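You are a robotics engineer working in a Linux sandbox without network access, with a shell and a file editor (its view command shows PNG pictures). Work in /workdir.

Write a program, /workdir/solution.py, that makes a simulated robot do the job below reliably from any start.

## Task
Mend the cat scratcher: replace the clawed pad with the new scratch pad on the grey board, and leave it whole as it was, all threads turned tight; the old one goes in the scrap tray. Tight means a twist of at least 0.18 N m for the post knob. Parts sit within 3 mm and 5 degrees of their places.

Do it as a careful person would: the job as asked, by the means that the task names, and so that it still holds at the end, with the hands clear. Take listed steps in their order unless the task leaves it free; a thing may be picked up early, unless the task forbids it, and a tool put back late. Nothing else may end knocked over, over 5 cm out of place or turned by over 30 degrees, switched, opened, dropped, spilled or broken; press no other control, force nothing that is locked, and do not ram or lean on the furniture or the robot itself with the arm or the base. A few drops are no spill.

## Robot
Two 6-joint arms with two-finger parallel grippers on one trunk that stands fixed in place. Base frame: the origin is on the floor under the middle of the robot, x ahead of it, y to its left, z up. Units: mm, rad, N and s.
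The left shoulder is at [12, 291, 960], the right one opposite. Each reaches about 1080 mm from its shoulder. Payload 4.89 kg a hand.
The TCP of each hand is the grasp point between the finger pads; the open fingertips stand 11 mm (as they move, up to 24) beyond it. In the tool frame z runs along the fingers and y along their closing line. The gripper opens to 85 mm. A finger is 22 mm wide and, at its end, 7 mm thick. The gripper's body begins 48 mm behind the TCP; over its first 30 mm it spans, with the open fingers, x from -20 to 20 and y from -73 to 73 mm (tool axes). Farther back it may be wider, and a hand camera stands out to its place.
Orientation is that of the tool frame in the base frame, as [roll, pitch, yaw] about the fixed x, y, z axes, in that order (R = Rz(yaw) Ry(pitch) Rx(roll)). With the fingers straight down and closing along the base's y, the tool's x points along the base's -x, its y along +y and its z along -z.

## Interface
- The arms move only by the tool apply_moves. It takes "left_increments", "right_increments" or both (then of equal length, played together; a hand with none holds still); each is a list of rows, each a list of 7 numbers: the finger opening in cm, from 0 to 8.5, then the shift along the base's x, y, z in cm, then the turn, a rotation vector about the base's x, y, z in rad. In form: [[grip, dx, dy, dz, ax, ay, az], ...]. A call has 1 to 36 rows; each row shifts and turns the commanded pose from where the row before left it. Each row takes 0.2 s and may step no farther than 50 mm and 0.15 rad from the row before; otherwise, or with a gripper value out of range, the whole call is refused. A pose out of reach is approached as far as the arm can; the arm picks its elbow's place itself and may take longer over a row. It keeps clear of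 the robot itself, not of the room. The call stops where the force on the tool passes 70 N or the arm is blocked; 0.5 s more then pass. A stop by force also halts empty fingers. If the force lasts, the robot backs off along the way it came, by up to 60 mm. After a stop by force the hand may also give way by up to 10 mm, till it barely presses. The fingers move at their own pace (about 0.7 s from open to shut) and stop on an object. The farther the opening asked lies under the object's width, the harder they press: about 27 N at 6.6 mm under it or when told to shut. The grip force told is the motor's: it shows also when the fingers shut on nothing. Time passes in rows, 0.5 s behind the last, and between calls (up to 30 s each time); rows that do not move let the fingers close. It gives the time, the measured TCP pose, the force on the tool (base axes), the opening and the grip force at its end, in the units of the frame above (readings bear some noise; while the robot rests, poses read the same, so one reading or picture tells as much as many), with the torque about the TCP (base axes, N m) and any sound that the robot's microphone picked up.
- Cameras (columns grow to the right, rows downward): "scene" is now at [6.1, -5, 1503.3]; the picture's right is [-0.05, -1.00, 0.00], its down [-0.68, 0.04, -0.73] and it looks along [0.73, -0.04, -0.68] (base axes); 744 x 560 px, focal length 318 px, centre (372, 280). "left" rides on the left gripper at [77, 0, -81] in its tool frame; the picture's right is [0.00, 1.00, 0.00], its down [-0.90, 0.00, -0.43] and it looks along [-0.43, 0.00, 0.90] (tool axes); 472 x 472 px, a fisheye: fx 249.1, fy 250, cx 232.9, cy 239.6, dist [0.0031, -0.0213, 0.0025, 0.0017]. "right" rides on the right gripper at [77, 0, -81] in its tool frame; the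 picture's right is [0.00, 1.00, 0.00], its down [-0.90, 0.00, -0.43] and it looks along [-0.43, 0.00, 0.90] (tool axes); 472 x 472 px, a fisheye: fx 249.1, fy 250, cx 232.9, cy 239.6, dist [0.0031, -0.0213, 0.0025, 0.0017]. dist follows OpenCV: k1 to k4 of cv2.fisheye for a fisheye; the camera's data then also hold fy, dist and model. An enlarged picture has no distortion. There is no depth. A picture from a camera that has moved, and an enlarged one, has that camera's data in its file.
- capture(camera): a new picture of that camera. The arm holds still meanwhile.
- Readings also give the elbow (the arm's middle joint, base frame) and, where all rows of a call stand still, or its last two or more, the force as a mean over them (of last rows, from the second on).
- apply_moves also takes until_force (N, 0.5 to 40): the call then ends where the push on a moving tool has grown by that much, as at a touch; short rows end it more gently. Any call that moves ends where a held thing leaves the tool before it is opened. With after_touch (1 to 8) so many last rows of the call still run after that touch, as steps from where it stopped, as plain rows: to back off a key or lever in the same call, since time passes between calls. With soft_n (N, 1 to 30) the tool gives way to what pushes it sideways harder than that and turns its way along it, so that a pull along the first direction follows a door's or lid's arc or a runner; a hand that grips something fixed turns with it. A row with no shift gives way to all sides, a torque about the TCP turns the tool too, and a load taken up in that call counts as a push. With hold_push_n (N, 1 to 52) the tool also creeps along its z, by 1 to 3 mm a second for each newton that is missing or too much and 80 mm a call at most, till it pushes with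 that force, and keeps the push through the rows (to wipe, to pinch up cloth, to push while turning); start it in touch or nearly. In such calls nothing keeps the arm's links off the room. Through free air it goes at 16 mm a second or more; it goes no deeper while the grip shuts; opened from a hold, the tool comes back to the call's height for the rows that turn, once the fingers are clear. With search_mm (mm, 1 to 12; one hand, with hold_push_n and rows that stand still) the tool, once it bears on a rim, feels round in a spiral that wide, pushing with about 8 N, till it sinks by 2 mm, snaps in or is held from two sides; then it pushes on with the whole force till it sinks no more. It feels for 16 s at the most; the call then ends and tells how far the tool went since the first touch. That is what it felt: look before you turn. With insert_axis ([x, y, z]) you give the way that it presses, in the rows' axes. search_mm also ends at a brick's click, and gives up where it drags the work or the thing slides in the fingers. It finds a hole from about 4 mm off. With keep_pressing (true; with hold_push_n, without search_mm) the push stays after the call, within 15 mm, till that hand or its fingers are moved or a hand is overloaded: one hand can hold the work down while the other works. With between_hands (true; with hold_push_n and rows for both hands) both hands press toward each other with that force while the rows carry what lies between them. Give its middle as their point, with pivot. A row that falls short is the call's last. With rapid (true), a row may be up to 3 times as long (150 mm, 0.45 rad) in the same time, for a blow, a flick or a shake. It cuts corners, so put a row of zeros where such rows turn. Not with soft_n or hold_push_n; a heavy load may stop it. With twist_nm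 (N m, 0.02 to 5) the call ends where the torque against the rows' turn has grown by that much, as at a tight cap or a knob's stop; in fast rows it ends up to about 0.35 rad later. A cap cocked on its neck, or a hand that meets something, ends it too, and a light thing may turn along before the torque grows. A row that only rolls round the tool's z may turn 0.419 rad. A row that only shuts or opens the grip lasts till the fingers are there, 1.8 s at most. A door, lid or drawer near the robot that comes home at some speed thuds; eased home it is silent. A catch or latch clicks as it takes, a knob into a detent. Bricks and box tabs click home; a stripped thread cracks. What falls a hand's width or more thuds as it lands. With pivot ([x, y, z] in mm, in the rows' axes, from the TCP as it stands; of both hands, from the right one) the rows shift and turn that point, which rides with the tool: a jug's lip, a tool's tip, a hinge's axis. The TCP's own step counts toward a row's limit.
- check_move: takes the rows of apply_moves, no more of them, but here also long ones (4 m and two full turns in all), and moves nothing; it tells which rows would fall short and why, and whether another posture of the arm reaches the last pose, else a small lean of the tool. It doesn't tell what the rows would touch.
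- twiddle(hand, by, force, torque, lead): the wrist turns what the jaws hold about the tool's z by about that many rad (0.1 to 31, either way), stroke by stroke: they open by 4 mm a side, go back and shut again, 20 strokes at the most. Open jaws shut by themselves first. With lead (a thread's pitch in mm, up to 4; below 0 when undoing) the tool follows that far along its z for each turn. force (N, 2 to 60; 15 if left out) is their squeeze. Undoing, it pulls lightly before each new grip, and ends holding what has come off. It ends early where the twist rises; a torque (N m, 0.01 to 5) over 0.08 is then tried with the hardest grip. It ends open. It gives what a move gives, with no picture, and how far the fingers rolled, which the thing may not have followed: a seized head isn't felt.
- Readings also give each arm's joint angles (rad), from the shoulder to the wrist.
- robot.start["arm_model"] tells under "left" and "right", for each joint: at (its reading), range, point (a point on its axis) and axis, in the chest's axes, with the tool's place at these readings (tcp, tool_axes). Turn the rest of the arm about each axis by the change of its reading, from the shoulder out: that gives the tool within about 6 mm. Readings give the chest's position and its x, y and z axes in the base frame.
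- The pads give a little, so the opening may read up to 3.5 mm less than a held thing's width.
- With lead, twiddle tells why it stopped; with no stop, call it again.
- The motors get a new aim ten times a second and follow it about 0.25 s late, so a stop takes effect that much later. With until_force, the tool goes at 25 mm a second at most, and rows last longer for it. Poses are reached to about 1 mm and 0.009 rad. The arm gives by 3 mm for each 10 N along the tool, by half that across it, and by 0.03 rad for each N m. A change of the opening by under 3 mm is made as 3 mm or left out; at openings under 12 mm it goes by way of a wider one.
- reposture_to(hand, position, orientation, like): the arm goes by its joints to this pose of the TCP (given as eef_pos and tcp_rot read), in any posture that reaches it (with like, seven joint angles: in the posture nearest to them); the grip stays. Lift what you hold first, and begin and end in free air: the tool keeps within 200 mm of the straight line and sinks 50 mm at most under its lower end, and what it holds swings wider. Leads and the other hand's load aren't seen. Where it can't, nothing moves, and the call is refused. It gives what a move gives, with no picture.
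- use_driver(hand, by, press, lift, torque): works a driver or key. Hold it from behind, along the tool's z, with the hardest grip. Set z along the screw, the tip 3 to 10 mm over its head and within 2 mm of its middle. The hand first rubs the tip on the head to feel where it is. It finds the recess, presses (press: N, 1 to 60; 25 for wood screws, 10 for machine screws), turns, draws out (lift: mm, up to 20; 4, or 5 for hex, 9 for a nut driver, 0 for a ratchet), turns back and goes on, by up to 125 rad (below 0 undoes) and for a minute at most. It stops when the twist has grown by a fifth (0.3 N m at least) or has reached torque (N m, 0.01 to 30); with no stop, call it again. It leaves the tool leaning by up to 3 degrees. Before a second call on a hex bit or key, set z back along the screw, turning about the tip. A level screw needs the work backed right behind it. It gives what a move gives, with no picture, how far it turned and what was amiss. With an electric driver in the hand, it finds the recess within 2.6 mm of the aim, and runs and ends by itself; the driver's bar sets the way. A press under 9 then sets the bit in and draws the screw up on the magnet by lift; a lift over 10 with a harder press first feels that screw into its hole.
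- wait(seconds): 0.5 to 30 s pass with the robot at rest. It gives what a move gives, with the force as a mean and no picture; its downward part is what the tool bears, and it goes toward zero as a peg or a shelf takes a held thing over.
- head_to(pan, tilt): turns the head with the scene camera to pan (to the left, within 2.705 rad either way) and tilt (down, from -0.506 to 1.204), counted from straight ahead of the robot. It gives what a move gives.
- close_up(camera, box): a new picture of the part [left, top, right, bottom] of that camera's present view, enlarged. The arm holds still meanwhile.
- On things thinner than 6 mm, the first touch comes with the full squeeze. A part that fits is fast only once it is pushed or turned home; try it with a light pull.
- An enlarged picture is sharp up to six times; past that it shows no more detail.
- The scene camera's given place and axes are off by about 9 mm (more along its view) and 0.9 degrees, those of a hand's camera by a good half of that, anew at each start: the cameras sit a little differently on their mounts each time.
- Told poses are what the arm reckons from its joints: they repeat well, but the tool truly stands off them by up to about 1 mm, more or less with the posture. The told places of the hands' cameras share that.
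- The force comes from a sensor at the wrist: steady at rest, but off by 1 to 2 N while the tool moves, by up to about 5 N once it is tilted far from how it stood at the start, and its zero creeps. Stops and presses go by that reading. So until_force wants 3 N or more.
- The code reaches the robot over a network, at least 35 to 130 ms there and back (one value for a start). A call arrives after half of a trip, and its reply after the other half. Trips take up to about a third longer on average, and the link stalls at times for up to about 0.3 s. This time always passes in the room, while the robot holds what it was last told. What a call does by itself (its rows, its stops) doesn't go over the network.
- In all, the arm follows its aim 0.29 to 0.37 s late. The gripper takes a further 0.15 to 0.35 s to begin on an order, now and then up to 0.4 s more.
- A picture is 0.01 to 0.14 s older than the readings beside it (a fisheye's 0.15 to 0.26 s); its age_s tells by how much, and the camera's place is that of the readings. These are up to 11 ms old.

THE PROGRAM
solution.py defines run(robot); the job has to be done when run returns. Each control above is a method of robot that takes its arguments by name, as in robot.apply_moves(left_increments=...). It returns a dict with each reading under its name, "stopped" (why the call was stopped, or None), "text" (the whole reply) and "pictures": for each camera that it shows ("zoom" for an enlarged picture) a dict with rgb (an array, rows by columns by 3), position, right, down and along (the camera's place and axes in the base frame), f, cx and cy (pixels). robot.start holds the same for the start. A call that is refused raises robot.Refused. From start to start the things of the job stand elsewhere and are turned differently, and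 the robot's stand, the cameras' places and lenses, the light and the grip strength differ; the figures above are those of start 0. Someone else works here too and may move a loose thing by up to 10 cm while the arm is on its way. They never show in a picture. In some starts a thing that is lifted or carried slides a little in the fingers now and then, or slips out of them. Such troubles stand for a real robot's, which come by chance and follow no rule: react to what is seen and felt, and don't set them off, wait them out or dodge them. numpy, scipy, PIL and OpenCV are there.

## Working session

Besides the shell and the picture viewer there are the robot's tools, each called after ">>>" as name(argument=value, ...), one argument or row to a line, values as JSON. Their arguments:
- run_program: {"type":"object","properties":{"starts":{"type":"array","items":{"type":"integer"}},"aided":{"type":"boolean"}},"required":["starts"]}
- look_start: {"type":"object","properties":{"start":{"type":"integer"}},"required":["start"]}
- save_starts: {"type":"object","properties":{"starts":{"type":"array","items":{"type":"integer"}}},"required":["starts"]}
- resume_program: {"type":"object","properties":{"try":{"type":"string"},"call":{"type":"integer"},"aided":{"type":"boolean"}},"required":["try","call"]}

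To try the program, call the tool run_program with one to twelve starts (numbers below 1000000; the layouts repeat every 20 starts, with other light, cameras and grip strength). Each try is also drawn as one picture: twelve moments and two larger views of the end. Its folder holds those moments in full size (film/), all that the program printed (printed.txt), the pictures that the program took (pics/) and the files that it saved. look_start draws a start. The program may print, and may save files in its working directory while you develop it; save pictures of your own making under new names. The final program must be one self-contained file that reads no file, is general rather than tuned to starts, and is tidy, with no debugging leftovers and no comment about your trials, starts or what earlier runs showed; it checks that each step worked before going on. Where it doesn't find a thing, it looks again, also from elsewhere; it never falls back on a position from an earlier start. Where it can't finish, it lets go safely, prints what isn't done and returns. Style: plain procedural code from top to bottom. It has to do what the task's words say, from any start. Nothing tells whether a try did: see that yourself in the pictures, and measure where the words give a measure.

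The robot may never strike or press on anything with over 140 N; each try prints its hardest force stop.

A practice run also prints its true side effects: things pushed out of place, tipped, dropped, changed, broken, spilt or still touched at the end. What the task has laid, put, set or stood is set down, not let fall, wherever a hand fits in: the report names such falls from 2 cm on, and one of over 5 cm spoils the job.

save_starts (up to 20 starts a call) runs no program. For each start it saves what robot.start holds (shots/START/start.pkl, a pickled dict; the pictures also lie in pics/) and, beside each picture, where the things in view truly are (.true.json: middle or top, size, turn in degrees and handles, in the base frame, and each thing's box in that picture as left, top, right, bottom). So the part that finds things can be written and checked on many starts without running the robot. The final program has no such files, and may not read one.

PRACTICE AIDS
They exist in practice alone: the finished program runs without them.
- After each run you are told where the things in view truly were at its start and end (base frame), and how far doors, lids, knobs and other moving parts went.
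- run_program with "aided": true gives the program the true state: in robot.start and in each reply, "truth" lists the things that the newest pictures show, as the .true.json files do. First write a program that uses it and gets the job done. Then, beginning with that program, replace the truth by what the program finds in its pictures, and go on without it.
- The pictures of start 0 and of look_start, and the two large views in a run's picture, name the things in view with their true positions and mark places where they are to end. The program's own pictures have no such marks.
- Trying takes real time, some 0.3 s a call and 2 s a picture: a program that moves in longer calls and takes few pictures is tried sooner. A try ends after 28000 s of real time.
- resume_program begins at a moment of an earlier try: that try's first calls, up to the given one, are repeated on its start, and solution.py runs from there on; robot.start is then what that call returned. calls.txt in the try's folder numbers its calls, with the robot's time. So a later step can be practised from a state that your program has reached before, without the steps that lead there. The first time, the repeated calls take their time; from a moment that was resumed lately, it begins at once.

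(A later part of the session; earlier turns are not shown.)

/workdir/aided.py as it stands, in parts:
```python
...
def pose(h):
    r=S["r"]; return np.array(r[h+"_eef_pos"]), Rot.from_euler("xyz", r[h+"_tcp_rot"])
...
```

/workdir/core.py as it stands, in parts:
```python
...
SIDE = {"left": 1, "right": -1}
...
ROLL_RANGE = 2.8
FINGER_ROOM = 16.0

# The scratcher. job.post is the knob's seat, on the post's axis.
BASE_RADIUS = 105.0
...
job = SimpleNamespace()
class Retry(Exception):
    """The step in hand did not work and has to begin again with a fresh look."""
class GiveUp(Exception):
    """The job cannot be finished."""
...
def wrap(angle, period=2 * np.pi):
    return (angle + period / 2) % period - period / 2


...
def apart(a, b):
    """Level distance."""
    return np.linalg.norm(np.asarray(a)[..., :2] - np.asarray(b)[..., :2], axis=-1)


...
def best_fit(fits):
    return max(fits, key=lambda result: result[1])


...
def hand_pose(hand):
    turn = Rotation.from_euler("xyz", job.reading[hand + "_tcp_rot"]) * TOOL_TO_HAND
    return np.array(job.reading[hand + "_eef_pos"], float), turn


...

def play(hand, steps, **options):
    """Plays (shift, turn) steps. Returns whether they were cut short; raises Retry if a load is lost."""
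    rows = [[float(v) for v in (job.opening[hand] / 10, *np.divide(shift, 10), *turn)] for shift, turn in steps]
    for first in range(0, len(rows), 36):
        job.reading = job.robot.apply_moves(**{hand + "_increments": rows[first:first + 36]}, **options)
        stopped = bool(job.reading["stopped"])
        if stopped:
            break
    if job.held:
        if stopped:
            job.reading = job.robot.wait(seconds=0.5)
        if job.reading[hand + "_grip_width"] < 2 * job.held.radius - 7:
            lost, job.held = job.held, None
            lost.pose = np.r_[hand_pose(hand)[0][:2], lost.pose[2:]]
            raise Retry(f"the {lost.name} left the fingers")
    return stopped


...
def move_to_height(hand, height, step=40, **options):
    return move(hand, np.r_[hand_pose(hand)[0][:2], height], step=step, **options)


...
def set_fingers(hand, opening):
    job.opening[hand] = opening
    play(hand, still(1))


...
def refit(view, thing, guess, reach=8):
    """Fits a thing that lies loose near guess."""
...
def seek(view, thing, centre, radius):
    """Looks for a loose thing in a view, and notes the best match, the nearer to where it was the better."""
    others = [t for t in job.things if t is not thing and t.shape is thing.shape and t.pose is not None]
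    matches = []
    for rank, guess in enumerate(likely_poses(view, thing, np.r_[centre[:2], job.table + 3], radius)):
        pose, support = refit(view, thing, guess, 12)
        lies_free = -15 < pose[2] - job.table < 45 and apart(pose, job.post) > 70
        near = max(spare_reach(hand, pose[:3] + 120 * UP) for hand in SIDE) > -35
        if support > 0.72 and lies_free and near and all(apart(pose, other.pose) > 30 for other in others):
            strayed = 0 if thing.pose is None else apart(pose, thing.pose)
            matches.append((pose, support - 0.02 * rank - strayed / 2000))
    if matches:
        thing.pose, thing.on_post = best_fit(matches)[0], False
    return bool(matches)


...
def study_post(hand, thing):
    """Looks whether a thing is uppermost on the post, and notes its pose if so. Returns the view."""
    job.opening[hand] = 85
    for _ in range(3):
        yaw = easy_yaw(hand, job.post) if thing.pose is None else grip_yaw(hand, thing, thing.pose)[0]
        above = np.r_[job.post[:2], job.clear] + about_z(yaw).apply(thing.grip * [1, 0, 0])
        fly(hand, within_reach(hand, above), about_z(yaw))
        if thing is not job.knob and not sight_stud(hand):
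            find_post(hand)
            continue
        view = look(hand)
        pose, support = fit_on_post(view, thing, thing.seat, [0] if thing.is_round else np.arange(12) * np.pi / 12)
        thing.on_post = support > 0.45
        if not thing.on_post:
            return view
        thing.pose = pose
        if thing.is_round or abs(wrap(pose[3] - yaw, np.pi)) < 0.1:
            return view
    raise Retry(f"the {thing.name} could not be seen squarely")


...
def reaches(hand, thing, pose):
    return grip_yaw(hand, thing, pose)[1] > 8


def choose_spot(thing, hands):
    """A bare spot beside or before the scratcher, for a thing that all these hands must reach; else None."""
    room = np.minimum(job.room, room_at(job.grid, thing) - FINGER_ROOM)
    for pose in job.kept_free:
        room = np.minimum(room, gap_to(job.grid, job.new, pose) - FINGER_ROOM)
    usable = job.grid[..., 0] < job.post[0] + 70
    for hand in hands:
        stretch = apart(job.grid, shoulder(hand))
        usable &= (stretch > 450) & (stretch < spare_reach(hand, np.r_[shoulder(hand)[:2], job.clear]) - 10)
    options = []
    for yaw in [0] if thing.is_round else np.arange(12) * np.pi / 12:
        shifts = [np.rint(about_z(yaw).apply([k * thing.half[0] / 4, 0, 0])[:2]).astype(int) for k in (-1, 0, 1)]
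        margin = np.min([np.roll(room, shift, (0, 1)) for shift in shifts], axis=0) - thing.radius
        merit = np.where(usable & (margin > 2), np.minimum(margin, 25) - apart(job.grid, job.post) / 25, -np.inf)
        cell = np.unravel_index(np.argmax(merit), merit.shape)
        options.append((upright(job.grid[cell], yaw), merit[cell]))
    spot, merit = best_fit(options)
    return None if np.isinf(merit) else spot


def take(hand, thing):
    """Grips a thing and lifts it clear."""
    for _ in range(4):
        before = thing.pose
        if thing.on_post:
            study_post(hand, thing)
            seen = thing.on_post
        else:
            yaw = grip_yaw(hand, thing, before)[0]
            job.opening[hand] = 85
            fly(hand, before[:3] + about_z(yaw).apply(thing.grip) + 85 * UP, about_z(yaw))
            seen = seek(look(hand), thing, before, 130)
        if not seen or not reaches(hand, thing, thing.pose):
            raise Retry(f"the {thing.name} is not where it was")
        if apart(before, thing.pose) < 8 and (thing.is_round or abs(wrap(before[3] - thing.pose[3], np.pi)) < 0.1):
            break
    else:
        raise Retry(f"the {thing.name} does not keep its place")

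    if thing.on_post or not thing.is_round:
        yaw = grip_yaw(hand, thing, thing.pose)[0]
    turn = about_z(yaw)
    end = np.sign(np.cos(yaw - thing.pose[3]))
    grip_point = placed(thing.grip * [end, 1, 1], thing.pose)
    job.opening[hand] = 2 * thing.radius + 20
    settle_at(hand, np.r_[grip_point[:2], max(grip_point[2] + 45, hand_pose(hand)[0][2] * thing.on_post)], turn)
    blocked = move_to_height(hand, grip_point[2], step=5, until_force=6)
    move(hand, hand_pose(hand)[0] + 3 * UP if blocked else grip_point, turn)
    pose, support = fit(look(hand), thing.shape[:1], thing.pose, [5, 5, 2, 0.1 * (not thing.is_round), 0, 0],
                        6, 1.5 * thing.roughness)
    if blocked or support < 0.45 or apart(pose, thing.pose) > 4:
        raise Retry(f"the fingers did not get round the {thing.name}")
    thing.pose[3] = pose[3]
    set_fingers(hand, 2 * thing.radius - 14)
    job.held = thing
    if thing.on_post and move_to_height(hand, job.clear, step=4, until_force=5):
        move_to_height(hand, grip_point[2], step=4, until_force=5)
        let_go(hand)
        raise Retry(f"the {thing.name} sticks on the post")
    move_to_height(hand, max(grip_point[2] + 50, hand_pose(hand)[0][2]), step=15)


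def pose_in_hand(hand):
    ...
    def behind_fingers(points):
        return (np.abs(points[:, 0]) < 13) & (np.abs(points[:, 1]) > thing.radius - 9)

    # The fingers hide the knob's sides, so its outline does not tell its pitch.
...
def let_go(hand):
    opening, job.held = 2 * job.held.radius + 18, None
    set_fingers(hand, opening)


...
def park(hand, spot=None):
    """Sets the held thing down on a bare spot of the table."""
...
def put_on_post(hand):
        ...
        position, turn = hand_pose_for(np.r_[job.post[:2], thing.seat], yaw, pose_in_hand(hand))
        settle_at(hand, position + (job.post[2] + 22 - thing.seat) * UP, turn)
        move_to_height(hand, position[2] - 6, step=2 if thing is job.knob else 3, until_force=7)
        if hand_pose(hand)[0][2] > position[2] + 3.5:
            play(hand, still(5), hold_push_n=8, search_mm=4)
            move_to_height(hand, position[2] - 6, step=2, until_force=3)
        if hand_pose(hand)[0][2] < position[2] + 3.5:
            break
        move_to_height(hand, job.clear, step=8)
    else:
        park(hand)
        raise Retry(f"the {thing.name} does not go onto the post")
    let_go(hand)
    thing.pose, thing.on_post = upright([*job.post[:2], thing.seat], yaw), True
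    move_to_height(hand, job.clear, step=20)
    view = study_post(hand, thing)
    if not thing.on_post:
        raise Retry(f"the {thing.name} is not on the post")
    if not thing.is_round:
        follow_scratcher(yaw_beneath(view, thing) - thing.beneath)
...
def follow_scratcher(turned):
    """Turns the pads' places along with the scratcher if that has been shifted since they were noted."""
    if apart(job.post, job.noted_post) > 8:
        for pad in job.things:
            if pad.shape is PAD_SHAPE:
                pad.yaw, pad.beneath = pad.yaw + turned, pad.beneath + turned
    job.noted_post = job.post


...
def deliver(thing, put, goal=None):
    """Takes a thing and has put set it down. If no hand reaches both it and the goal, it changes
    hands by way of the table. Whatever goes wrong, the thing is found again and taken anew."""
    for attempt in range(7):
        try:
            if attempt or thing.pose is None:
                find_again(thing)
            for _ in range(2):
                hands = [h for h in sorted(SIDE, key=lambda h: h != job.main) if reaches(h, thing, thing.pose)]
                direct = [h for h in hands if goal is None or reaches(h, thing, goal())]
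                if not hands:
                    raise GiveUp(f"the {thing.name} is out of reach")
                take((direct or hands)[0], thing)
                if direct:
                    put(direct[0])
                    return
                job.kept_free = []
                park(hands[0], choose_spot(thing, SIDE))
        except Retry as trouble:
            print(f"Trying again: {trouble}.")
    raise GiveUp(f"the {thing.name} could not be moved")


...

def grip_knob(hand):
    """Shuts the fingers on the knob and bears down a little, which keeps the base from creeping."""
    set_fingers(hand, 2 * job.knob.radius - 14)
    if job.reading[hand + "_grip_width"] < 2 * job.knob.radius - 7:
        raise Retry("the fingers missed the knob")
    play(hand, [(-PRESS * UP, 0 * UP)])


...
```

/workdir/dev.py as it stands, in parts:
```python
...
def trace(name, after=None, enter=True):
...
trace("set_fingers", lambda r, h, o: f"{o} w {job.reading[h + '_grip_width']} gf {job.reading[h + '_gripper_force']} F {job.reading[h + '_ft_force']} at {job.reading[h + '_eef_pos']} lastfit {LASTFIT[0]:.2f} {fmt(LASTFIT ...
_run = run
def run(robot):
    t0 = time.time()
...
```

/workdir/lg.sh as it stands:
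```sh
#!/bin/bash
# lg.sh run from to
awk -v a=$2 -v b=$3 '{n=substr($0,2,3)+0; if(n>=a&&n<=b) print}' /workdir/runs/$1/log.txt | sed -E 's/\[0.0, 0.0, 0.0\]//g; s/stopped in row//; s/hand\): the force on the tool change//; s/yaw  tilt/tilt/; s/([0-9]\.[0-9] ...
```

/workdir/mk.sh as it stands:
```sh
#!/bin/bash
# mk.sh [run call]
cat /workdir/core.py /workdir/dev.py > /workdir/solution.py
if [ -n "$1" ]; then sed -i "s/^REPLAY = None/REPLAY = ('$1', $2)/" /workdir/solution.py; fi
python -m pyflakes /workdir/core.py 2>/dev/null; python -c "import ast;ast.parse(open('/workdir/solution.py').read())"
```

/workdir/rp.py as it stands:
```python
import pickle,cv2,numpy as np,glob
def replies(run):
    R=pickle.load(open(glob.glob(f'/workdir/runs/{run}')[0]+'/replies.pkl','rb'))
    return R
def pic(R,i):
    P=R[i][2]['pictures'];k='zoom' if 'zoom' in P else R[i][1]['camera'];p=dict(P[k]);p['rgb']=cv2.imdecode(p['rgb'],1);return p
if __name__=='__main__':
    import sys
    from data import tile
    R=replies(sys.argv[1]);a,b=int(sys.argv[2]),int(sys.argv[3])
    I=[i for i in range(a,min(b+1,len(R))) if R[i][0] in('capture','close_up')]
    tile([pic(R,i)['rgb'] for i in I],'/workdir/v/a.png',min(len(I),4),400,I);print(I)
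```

```bash
cd /workdir; ./lg.sh 014_start103 215 330 220 | cut -c1-220
```

```text
[215 367.1] =seek True clawed pad [776.9, 57.0, 742.9] [3.7, 0.0, 0.0] merit 0.98 | err [-1.1, -1.0, 2.9] yaw 4.7 tilt 0 (clawed pad)
[218 370.4] mv l {'until_force': 6} [812.5, 59.9, 769.1] F [1.2, 1.8, 1.1] Mz 0.03 w 74.0
[221 375.6] =set_fingers 39.94 w 52.4 gf 37.8 F [0.6, -0.2, 1.2] at [811.1, 58.5, 769.3] lastfit 0.98 [779.1, 57.4, 735.0] [-0.7, 0.0, 0.0]
[222 377.6] scrap left
[226 382.5] =seek False scrap tray [836.1, 186.5, 743.2] [9.8, 0.0, 0.0] merit 0.17 | err [-3.9, -2.5, 21.2] yaw -0.2 tilt 0 (scrap tray)
[229 387.0] =seek True scrap tray [841.5, 187.8, 743.0] [9.7, 0.0, 0.0] merit 0.98 | err [1.5, -1.2, 21.0] yaw -0.3 tilt 0 (scrap tray)
[233 391.7] =pose_in_hand [-30.7, 1.3, -34.7] [-3.4, 0.0, -0.8] support 0.90 | err [1.7, -0.2, -4.9] yaw 0.5 tilt 0 (clawed pad)
[235 393.2] mv l {'until_force': 4} STOP 20 (left d [872.8, 193.6, 773.1] F [0.5, 0.3, 1.2] Mz 0.01 w 52.0
[237 400.2] =set_fingers 71.94 w 71.5 gf 0.1 F [0.3, 0.6, 0.1] at [872.8, 193.6, 773.1] lastfit 0.90 [-30.7, 1.3, -34.7] [-3.4, 0.0, -0.8]
[239 402.4] =seek True clawed pad [840.2, 186.3, 742.8] [11.6, 0.0, 0.0] merit 0.93 | err [-0.8, -1.7, -1.2] yaw 1.6 tilt 0 (clawed pad)
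[240 402.4] =seek True scrap tray [841.0, 187.5, 742.6] [9.9, 0.0, 0.0] merit 0.97 | err [1.0, -1.5, 20.6] yaw -0.1 tilt 0 (scrap tray)
[240 402.4] deliver new pad put_on_post <lambda>
[240 402.4] take right new pad
[245 414.8] =seek True new pad [787.1, -384.8, 745.2] [144.5, -1.2, 0.2] merit 0.93 | err [-0.9, -0.8, -0.8] yaw -0.5 tilt 0 (scratch pad)
[247 416.4] =seek True new pad [787.3, -384.3, 745.4] [144.5, -0.2, -0.6] merit 0.91 | err [-0.7, -0.3, -0.6] yaw -0.5 tilt 0 (scratch pad)
[251 420.7] mv r {'until_force': 6} [815.3, -404.1, 771.4] F [0.3, -1.0, 0.2] Mz -0.01 w 74.4
[254 426.1] =set_fingers 39.94 w 50.4 gf 31.9 F [-0.7, -0.8, 3.1] at [815.5, -405.0, 772.5] lastfit 1.00 [787.6, -384.3, 745.6] [144.5, -0.2, -0.6]
[255 428.0] put_on_post right
[259 436.1] =sight_stud True [790.2, -94.7, 934.3] support 0.97 | err [-0.8, -0.7] base yaw -99.0
[260 436.1] =pose_in_hand [-32.9, 0.4, -31.4] [-1.0, 0.0, -2.5] support 0.56 | err [-0.6, 2.0, -5.3] yaw -0.5 tilt 0 (scratch pad)
[262 438.5] =pose_in_hand [-32.8, 0.3, -31.4] [-1.0, 0.0, -2.5] support 0.60 | err [-0.0, 1.2, -5.4] yaw 0.4 tilt 3 (scratch pad)
[266 442.9] mv r {'until_force': 7} STOP 13 (right [783.0, -61.3, 956.8] F [0.5, -0.4, 0.5] Mz 0.0 w 49.9
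[268 447.1] mv r {'hold_push_n': 8, 'search_mm': 4} STOP 5 (right hand): it sank and bears again, or i [783.5, -59.4, 885.8] F [0.6, 0.0, 2.1] Mz -0.01 w 51.6
[270 456.4] mv r {'until_force': 3} STOP 1 (right d [783.6, -59.1, 885.8] F [0.4, -0.5, 0.9] Mz 0.0 w 51.1
[272 460.2] =set_fingers 71.94 w 72.0 gf 0.1 F [0.3, -0.8, 0.2] at [783.6, -59.1, 885.8] lastfit 0.60 [-32.7, 4.0, -22.5] [-3.0, 0.0, 6.2]
[275 463.8] =sight_stud True [791.0, -94.8, 934.3] support 0.89 | err [-0.0, -0.8] base yaw -99.0
[276 463.8] =fit_on_post new pad [791.5, -95.2, 860.3] [104.2, 0.0, 0.0] support 0.36 | err [0.5, -1.2, 0.3] yaw 2.2 tilt 0 (scratch pad)
[276 463.8] !! put_on_post Retry the new pad is not on the post
[276 463.8] find_again new pad
[278 465.8] =sight_stud True [790.9, -94.7, 934.3] support 0.93 | err [-0.1, -0.7] base yaw -99.0
[279 465.8] =fit_on_post new pad [790.3, -95.4, 860.3] [102.5, 0.0, 0.0] support 0.46 | err [-0.7, -1.4, 0.3] yaw 0.5 tilt 0 (scratch pad)
[279 465.8] take right new pad
[281 467.7] =sight_stud True [791.2, -94.9, 934.3] support 0.92 | err [0.2, -0.9] base yaw -99.0
[282 467.7] =fit_on_post new pad [792.1, -95.5, 860.3] [104.3, 0.0, 0.0] support 0.38 | err [1.1, -1.5, 0.3] yaw 2.3 tilt 0 (scratch pad)
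[282 467.7] !! take Retry the new pad is not where it was
[282 467.7] find_again new pad
[284 469.7] =sight_stud True [791.3, -94.7, 934.3] support 0.93 | err [0.3, -0.7] base yaw -99.0
[285 469.7] =fit_on_post new pad [792.1, -95.3, 860.3] [104.2, 0.0, 0.0] support 0.40 | err [1.1, -1.3, 0.3] yaw 2.2 tilt 0 (scratch pad)
[285 469.7] locate new pad
[288 475.1] =seek False new pad [790.3, -95.4, 860.3] [102.5, 0.0, 0.0] merit 0.38 | err [-0.7, -1.4, 0.3] yaw 0.5 tilt 0 (scratch pad)
[290 480.2] =seek False new pad [790.3, -95.4, 860.3] [102.5, 0.0, 0.0] merit 0.44 | err [-0.7, -1.4, 0.3] yaw 0.5 tilt 0 (scratch pad)
[293 487.4] =seek False new pad [790.3, -95.4, 860.3] [102.5, 0.0, 0.0] merit 0.50 | err [-0.7, -1.4, 0.3] yaw 0.5 tilt 0 (scratch pad)
[296 492.7] =seek False new pad [790.3, -95.4, 860.3] [102.5, 0.0, 0.0] merit 0.45 | err [-0.7, -1.4, 0.3] yaw 0.5 tilt 0 (scratch pad)
[300 502.2] =seek False new pad [790.3, -95.4, 860.3] [102.5, 0.0, 0.0] merit 0.38 | err [-0.7, -1.4, 0.3] yaw 0.5 tilt 0 (scratch pad)
[304 512.9] =seek False new pad [790.3, -95.4, 860.3] [102.5, 0.0, 0.0] merit 0.39 | err [-0.7, -1.4, 0.3] yaw 0.5 tilt 0 (scratch pad)
[307 518.1] =seek False new pad [790.3, -95.4, 860.3] [102.5, 0.0, 0.0] merit 0.56 | err [-0.7, -1.4, 0.3] yaw 0.5 tilt 0 (scratch pad)
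[307 518.1] !! locate GiveUp the new pad is nowhere to be seen
[307 518.1] !! find_again GiveUp the new pad is nowhere to be seen
[307 518.1] !! deliver GiveUp the new pad is nowhere to be seen
[308 519.4] =set_fingers 85 w 85.2 gf 0.0 F [0.3, -0.8, -0.2] at [541.9, -84.0, 998.8] lastfit 0.56 [813.5, -75.3, 748.7] [90.2, 20.9, -3.5]
```

```bash
cd /workdir; ./lg.sh 014_start110 215 245 220; python rp.py 014_start110 215 240
```

```text
[219 383.2] =seek True new pad [832.2, -305.1, 744.7] [1.0, 0.8, -0.6] merit 0.92 | err [0.2, -0.1, -1.3] yaw -0.0 tilt 0 (scratch pad)
[223 387.5] mv r {'until_force': 6} [867.2, -305.6, 771.1] F [0.0, -0.2, 0.3] Mz 0.04 w 73.9
[225 391.6] !! take Retry the fingers did not get round the new pad
[225 391.6] find_again new pad
[226 395.3] locate new pad
[229 398.0] =seek True new pad [761.6, -364.3, 744.2] [1.4, -7.8, 0.0] merit 0.95 | err [-0.4, -4.3, -1.8] yaw 0.4 tilt 0 (scratch pad)
[229 398.0] take right new pad
[232 401.9] =seek True new pad [762.0, -360.4, 745.0] [1.3, 0.9, -0.6] merit 0.94 | err [0.0, -0.4, -1.0] yaw 0.3 tilt 0 (scratch pad)
[236 406.2] mv r {'until_force': 6} [797.4, -360.9, 771.6] F [-0.7, -0.2, 0.5] Mz 0.03 w 73.9
[239 412.0] =set_fingers 39.94 w 49.6 gf 31.2 F [-1.8, 0.1, 2.7] at [797.2, -359.8, 771.7] lastfit 1.00 [762.3, -360.2, 745.2] [1.4, 0.9, -0.6]
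[240 414.0] put_on_post right
[244 420.0] =sight_stud True [711.4, -51.2, 934.1] support 0.88 | err [-0.6, -0.2] base yaw -74.0
[245 420.0] =pose_in_hand [-32.0, -0.3, -31.6] [-0.2, 0.0, -2.4] support 0.64 | err [1.9, -3.2, -6.6] yaw -0.2 tilt 1 (scratch pad)
[218, 224, 228, 231, 237]
```

View /workdir/v/a.png

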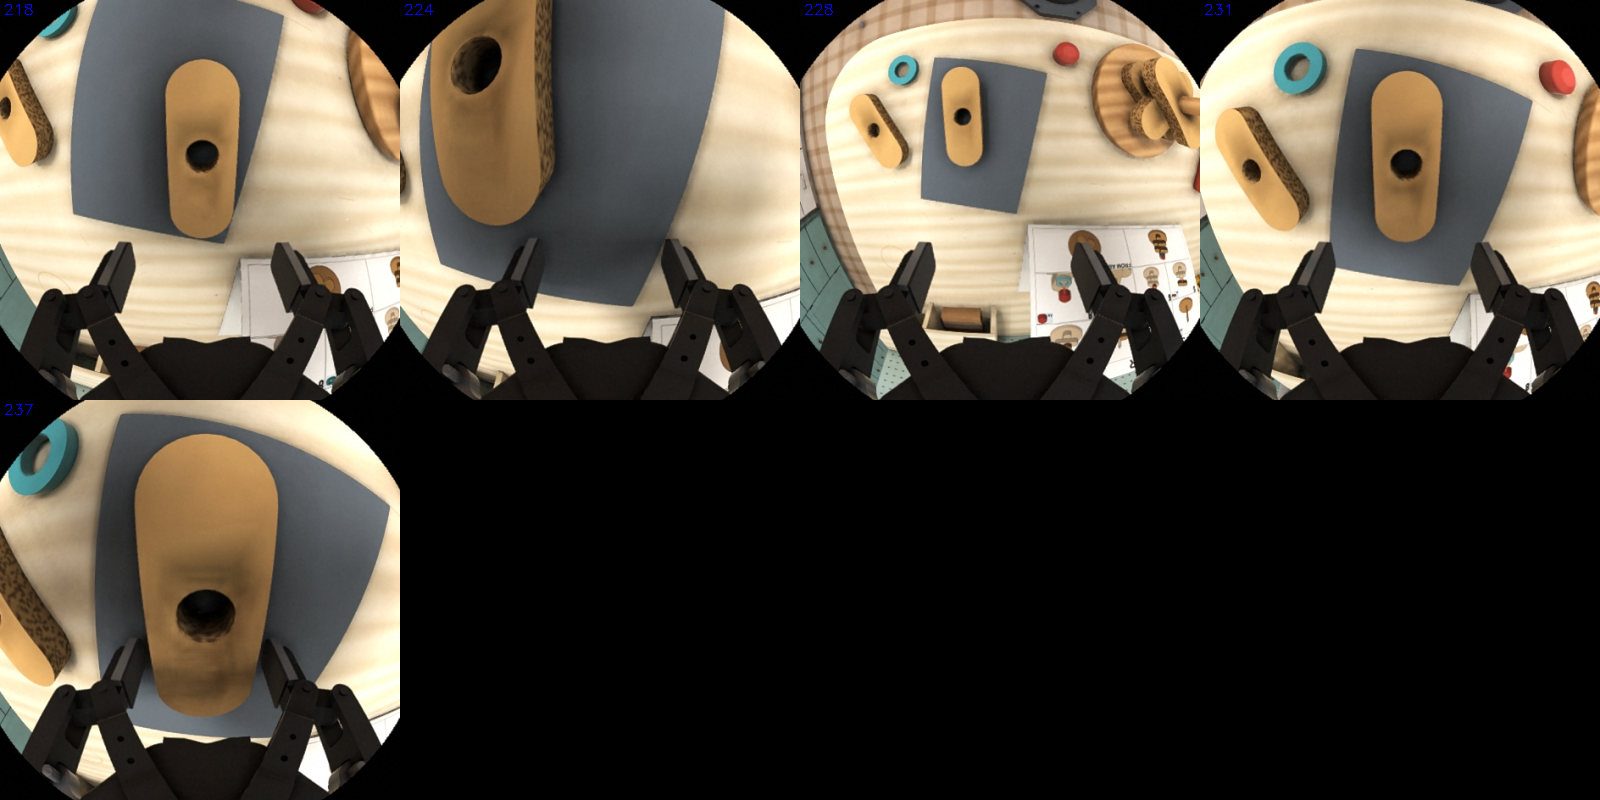

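```bash
cd /workdir; cp core.py core_v14.py; python - <<'E'
s=open('core.py').read()
def rep(a,b,n=1):
    global s
    assert s.count(a)==n,(s.count(a),a)
    s=s.replace(a,b)
rep("FINGER_ROOM = 16.0\n","FINGER_ROOM = 16.0\nGENTLE, HARD = 5.5, 14.0  # How far under a thing's width the fingers are told to shut.\n")
rep('''        if job.reading[hand + "_grip_width"] < 2 * job.held.radius - 7:
''','''        if not is_gripping(hand):
''')
rep('''def play(hand, steps, **options):''','''def is_gripping(hand):
    return job.reading[hand + "_gripper_force"] > 4


def play(hand, steps, **options):''')
rep("pose, support = refit(view, thing, guess, 12)\n","pose, support = best_fit([refit(view, thing, guess, reach) for reach in (12, 4)])\n")
rep('''        thing.on_post = support > 0.45
''','''        as_noted = thing.on_post and not thing.is_round and abs(wrap(pose[3] - thing.pose[3], np.pi)) < 0.1
        thing.on_post = support > (0.3 if as_noted else 0.45)
''')
rep("    set_fingers(hand, 2 * thing.radius - 14)\n","    set_fingers(hand, 2 * thing.radius - GENTLE)\n")
rep('''        return (np.abs(points[:, 0]) < 13) & (np.abs(points[:, 1]) > thing.radius - 9)
''','''        return (points[:, 0] > -13) & (np.abs(points[:, 1]) > thing.radius - 9) | (points[:, 0] > 50)
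''')
rep('''        move_to_height(hand, job.clear, step=8)
    else:
        park(hand)
''','''        lift_off_post(hand)
    else:
        park(hand)
''')
rep('''    if thing.on_post and move_to_height(hand, job.clear, step=4, until_force=5):
        move_to_height(hand, grip_point[2], step=4, until_force=5)
        let_go(hand)
        raise Retry(f"the {thing.name} sticks on the post")
    move_to_height(hand, max(grip_point[2] + 50, hand_pose(hand)[0][2]), step=15)
''','''    if thing.on_post:
        lift_off_post(hand)
    else:
        move_to_height(hand, grip_point[2] + 50, step=15)


def lift_off_post(hand):
    """Draws the held thing up off the post; if it jams, it is put back and let go."""
    thing, height = job.held, hand_pose(hand)[0][2]
    if move_to_height(hand, job.clear, step=4, until_force=6):
        move_to_height(hand, height, step=4, until_force=5)
        let_go(hand)
        raise Retry(f"the {thing.name} sticks on the post")
''')
rep('''def choose_spot(thing, hands):''','''def choose_hand(thing, poses):
    """A hand that reaches a thing at all these poses; else None. A pad is best gripped with its hole
    under the camera, but where that is out of reach, by its other end."""
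    for end in (1, -1):
        thing.grip[0] = end * abs(thing.grip[0])
        for hand in sorted(SIDE, key=lambda hand: hand != job.main):
            if all(reaches(hand, thing, pose) for pose in poses):
                return hand
    return None


def choose_spot(thing, hands):''')
rep('''                hands = [h for h in sorted(SIDE, key=lambda h: h != job.main) if reaches(h, thing, thing.pose)]
                direct = [h for h in hands if goal is None or reaches(h, thing, goal())]
                if not hands:
                    raise GiveUp(f"the {thing.name} is out of reach")
                take((direct or hands)[0], thing)
                if direct:
                    put(direct[0])
                    return
                job.kept_free = []
                park(hands[0], choose_spot(thing, SIDE))
''','''                direct = choose_hand(thing, [thing.pose] if goal is None else [thing.pose, goal()])
                hand = direct or choose_hand(thing, [thing.pose])
                if hand is None:
                    raise GiveUp(f"the {thing.name} is out of reach")
                take(hand, thing)
                if direct:
                    put(hand)
                    return
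                job.kept_free = []
                park(hand, choose_spot(thing, SIDE))
''')
rep('''def grip_knob(hand):''','''def grip_knob(hand, squeeze):''')
rep('''    set_fingers(hand, 2 * job.knob.radius - 14)
    if job.reading[hand + "_grip_width"] < 2 * job.knob.radius - 7:
''','''    set_fingers(hand, 2 * job.knob.radius - squeeze)
    if not is_gripping(hand):
''')
rep('''        grip_knob(hand)
        if stroke == 0:''','''        grip_knob(hand, HARD)
        if stroke == 0:''')
rep('''        grip_knob(hand)
        bears =''','''        grip_knob(hand, GENTLE)
        bears =''')
rep('''    grip_knob(hand)
    twists''','''    grip_knob(hand, HARD)
    twists''')
open('core.py','w').write(s)
E
grep -h "fit_on_post pad\|fit_on_post clawed\|fit_on_post new\|fit_on_post good" runs/014_start10[248]/log.txt | sed -E 's/ +/ /g' | cut -c1-170 | head -60
```

```text
[143 247.2] =fit_on_post pad [740.2, 65.5, 890.0] [9.6, 0.0, 0.0] support 0.89 | err [0.2, -0.5, -0.0] yaw -0.4 tilt 0 (scratch pad)
[147 251.1] =fit_on_post pad [739.4, 65.1, 890.0] [9.5, 0.0, 0.0] support 0.79 | err [-0.6, -0.9, -0.0] yaw -0.5 tilt 0 (scratch pad)
[147 251.1] =fit_on_post pad [739.3, 65.9, 860.0] [99.4, 0.0, 0.0] support 0.57 | err [-0.7, -0.1, -0.0] yaw -0.6 tilt 0 (clawed pad)
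[150 253.3] =fit_on_post good pad [739.4, 65.2, 890.0] [9.6, 0.0, 0.0] support 0.79 | err [-0.6, -0.8, -0.0] yaw -0.4 tilt 0 (scratch pad)
[173 293.4] =fit_on_post pad [740.3, 67.0, 860.0] [98.3, 0.0, 0.0] support 0.36 | err [0.3, 1.0, -0.0] yaw -0.7 tilt 0 (clawed pad)
[176 295.4] =fit_on_post pad [740.3, 66.3, 860.0] [99.2, 0.0, 0.0] support 0.74 | err [0.3, 0.3, -0.0] yaw 0.2 tilt 0 (clawed pad)
[180 300.1] =fit_on_post pad [740.0, 65.8, 860.0] [98.5, 0.0, 0.0] support 0.77 | err [0.0, -0.2, -0.0] yaw -0.5 tilt 0 (clawed pad)
[180 300.1] =fit_on_post pad [740.3, 65.9, 830.0] [199.5, 0.0, 0.0] support 0.56 | err [0.3, -0.1, -0.0] yaw -0.5 tilt 0 (scratch pad)
[183 302.2] =fit_on_post clawed pad [740.2, 66.0, 860.0] [98.8, 0.0, 0.0] support 0.88 | err [0.2, -0.0, -0.0] yaw -0.2 tilt 0 (clawed pad)
[238 397.8] =fit_on_post new pad [739.6, 64.7, 860.0] [99.2, 0.0, 0.0] support 0.54 | err [-0.4, -0.3, -0.0] yaw 0.2 tilt 0 (scratch pad)
[238 397.8] =fit_on_post pad [740.1, 65.1, 830.0] [199.7, 0.0, 0.0] support 0.57 | err [0.1, 0.1, -0.0] yaw 0.7 tilt 0 (scratch pad)
[267 444.3] =fit_on_post good pad [740.1, 65.7, 890.0] [9.5, 0.0, 0.0] support 0.82 | err [0.1, -1.3, -0.0] yaw 0.5 tilt 0 (scratch pad)
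[267 444.3] =fit_on_post pad [740.1, 65.0, 860.0] [100.1, 0.0, 0.0] support 0.69 | err [0.1, -0.0, -0.0] yaw 1.1 tilt 0 (scratch pad)
[141 250.4] =fit_on_post pad [764.5, 41.0, 889.8] [175.3, 0.0, 0.0] support 0.85 | err [-0.5, -1.0, -0.2] yaw 0.3 tilt 0 (scratch pad)
[144 252.7] =fit_on_post pad [764.9, 40.9, 889.8] [-4.7, 0.0, 0.0] support 0.85 | err [-0.1, -1.1, -0.2] yaw 0.3 tilt 0 (scratch pad)
[144 252.7] =fit_on_post pad [764.0, 41.6, 859.8] [84.8, 0.0, 0.0] support 0.52 | err [-1.0, -0.4, -0.2] yaw -0.2 tilt 0 (clawed pad)
[147 254.9] =fit_on_post good pad [765.2, 41.0, 889.8] [-4.7, 0.0, 0.0] support 0.89 | err [0.2, -1.0, -0.2] yaw 0.3 tilt 0 (scratch pad)
[170 295.2] =fit_on_post pad [764.7, 41.0, 859.8] [88.0, 0.0, 0.0] support 0.28 | err [-0.3, -1.0, -0.2] yaw 3.0 tilt 0 (clawed pad)
[173 297.4] =fit_on_post pad [764.8, 41.1, 859.8] [87.4, 0.0, 0.0] support 0.72 | err [-0.2, -0.9, -0.2] yaw 2.4 tilt 0 (clawed pad)
[177 302.6] =fit_on_post pad [765.1, 41.1, 859.8] [84.9, 0.0, 0.0] support 0.83 | err [0.1, -0.9, -0.2] yaw -0.1 tilt 0 (clawed pad)
[177 302.6] =fit_on_post pad [764.9, 41.3, 829.8] [185.6, 0.0, 0.0] support 0.54 | err [-0.1, -0.7, -0.2] yaw 0.6 tilt 0 (scratch pad)
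[180 304.8] =fit_on_post clawed pad [765.1, 41.3, 859.8] [86.3, 0.0, 0.0] support 0.85 | err [0.1, -0.7, -0.2] yaw 1.3 tilt 0 (clawed pad)
[231 396.9] =fit_on_post new pad [766.2, 40.7, 859.8] [84.8, 0.0, 0.0] support 0.77 | err [0.2, -1.3, -0.2] yaw -0.2 tilt 0 (scratch pad)
[231 396.9] =fit_on_post pad [766.4, 40.9, 829.8] [185.0, 0.0, 0.0] support 0.54 | err [0.4, -1.1, -0.2] yaw -0.0 tilt 0 (scratch pad)
[259 443.5] =fit_on_post good pad [764.8, 41.5, 889.8] [-4.5, 0.0, 0.0] support 0.95 | err [-1.2, -1.5, -0.2] yaw -0.5 tilt 0 (scratch pad)
[259 443.5] =fit_on_post pad [764.7, 40.7, 859.8] [85.3, 0.0, 0.0] support 0.67 | err [-1.3, -0.3, -0.2] yaw 0.3 tilt 0 (scratch pad)
[145 258.6] =fit_on_post pad [746.7, -10.3, 889.2] [64.5, 0.0, 0.0] support 0.82 | err [-0.3, 0.7, -0.8] yaw 0.5 tilt 0 (scratch pad)
[149 263.1] =fit_on_post pad [746.9, -10.9, 889.2] [64.4, 0.0, 0.0] support 0.76 | err [-0.1, 0.1, -0.8] yaw 0.4 tilt 0 (scratch pad)
[149 263.1] =fit_on_post pad [745.7, -10.8, 859.2] [155.4, 0.0, 0.0] support 0.48 | err [-1.3, 0.2, -0.8] yaw 1.4 tilt 0 (clawed pad)
[152 265.3] =fit_on_post good pad [746.9, -10.8, 889.2] [64.4, 0.0, 0.0] support 0.76 | err [-0.1, 0.2, -0.8] yaw 0.4 tilt 0 (scratch pad)
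[175 306.6] =fit_on_post pad [745.5, -9.4, 859.2] [154.6, 0.0, 0.0] support 0.29 | err [-1.5, 1.6, -0.8] yaw 0.6 tilt 0 (clawed pad)
[178 308.6] =fit_on_post pad [746.3, -10.2, 859.2] [155.8, 0.0, 0.0] support 0.73 | err [-0.7, 0.8, -0.8] yaw 1.8 tilt 0 (clawed pad)
[182 313.1] =fit_on_post pad [746.2, -10.3, 859.2] [155.5, 0.0, 0.0] support 0.84 | err [-0.8, 0.7, -0.8] yaw 1.5 tilt 0 (clawed pad)
[182 313.1] =fit_on_post pad [746.6, -10.1, 829.2] [254.2, 0.0, 0.0] support 0.68 | err [-0.4, 0.9, -0.8] yaw 0.2 tilt 0 (scratch pad)
[187 325.1] =fit_on_post clawed pad [746.5, -10.2, 859.2] [156.1, 0.0, 0.0] support 0.91 | err [-0.5, 0.8, -0.8] yaw 2.1 tilt 0 (clawed pad)
[239 414.7] =fit_on_post new pad [746.1, -10.8, 859.2] [155.7, 0.0, 0.0] support 0.87 | err [0.1, 1.2, -0.8] yaw 0.7 tilt 0 (scratch pad)
[239 414.7] =fit_on_post pad [746.4, -10.0, 829.2] [254.0, 0.0, 0.0] support 0.67 | err [-0.6, 1.0, -0.8] yaw 0.0 tilt 0 (scratch pad)
[264 454.6] =fit_on_post good pad [746.8, -9.6, 889.2] [64.6, 0.0, 0.0] support 0.83 | err [0.8, 0.4, -0.8] yaw -0.4 tilt 0 (scratch pad)
[264 454.6] =fit_on_post pad [746.8, -11.2, 859.2] [155.6, 0.0, 0.0] support 0.60 | err [-0.2, 0.8, -0.8] yaw 0.6 tilt 0 (scratch pad)
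```

```bash
cd /workdir; python - <<'E'
s=open('core.py').read()
s=s.replace("if apart(job.post, job.noted_post) > 8:","if apart(job.post, job.noted_post) > 4:")
open('core.py','w').write(s)
d=open('dev.py').read()
d=d.replace("_run = run\n","""trace("choose_hand", lambda r, t, p: f"{r} grip {t.grip[0]}", False)
_run = run
""")
open('dev.py','w').write(d)
E
./mk.sh; sed -i 's/^    for end in (1, -1):/    for end in (1, -1) if int(job.robot.start["left_eef_pos"][0] * 10) % 2 else (-1, 1):/' solution.py; grep -n "for end in" solution.py
```

```text
651:    for end in (1, -1) if int(job.robot.start["left_eef_pos"][0] * 10) % 2 else (-1, 1):
```

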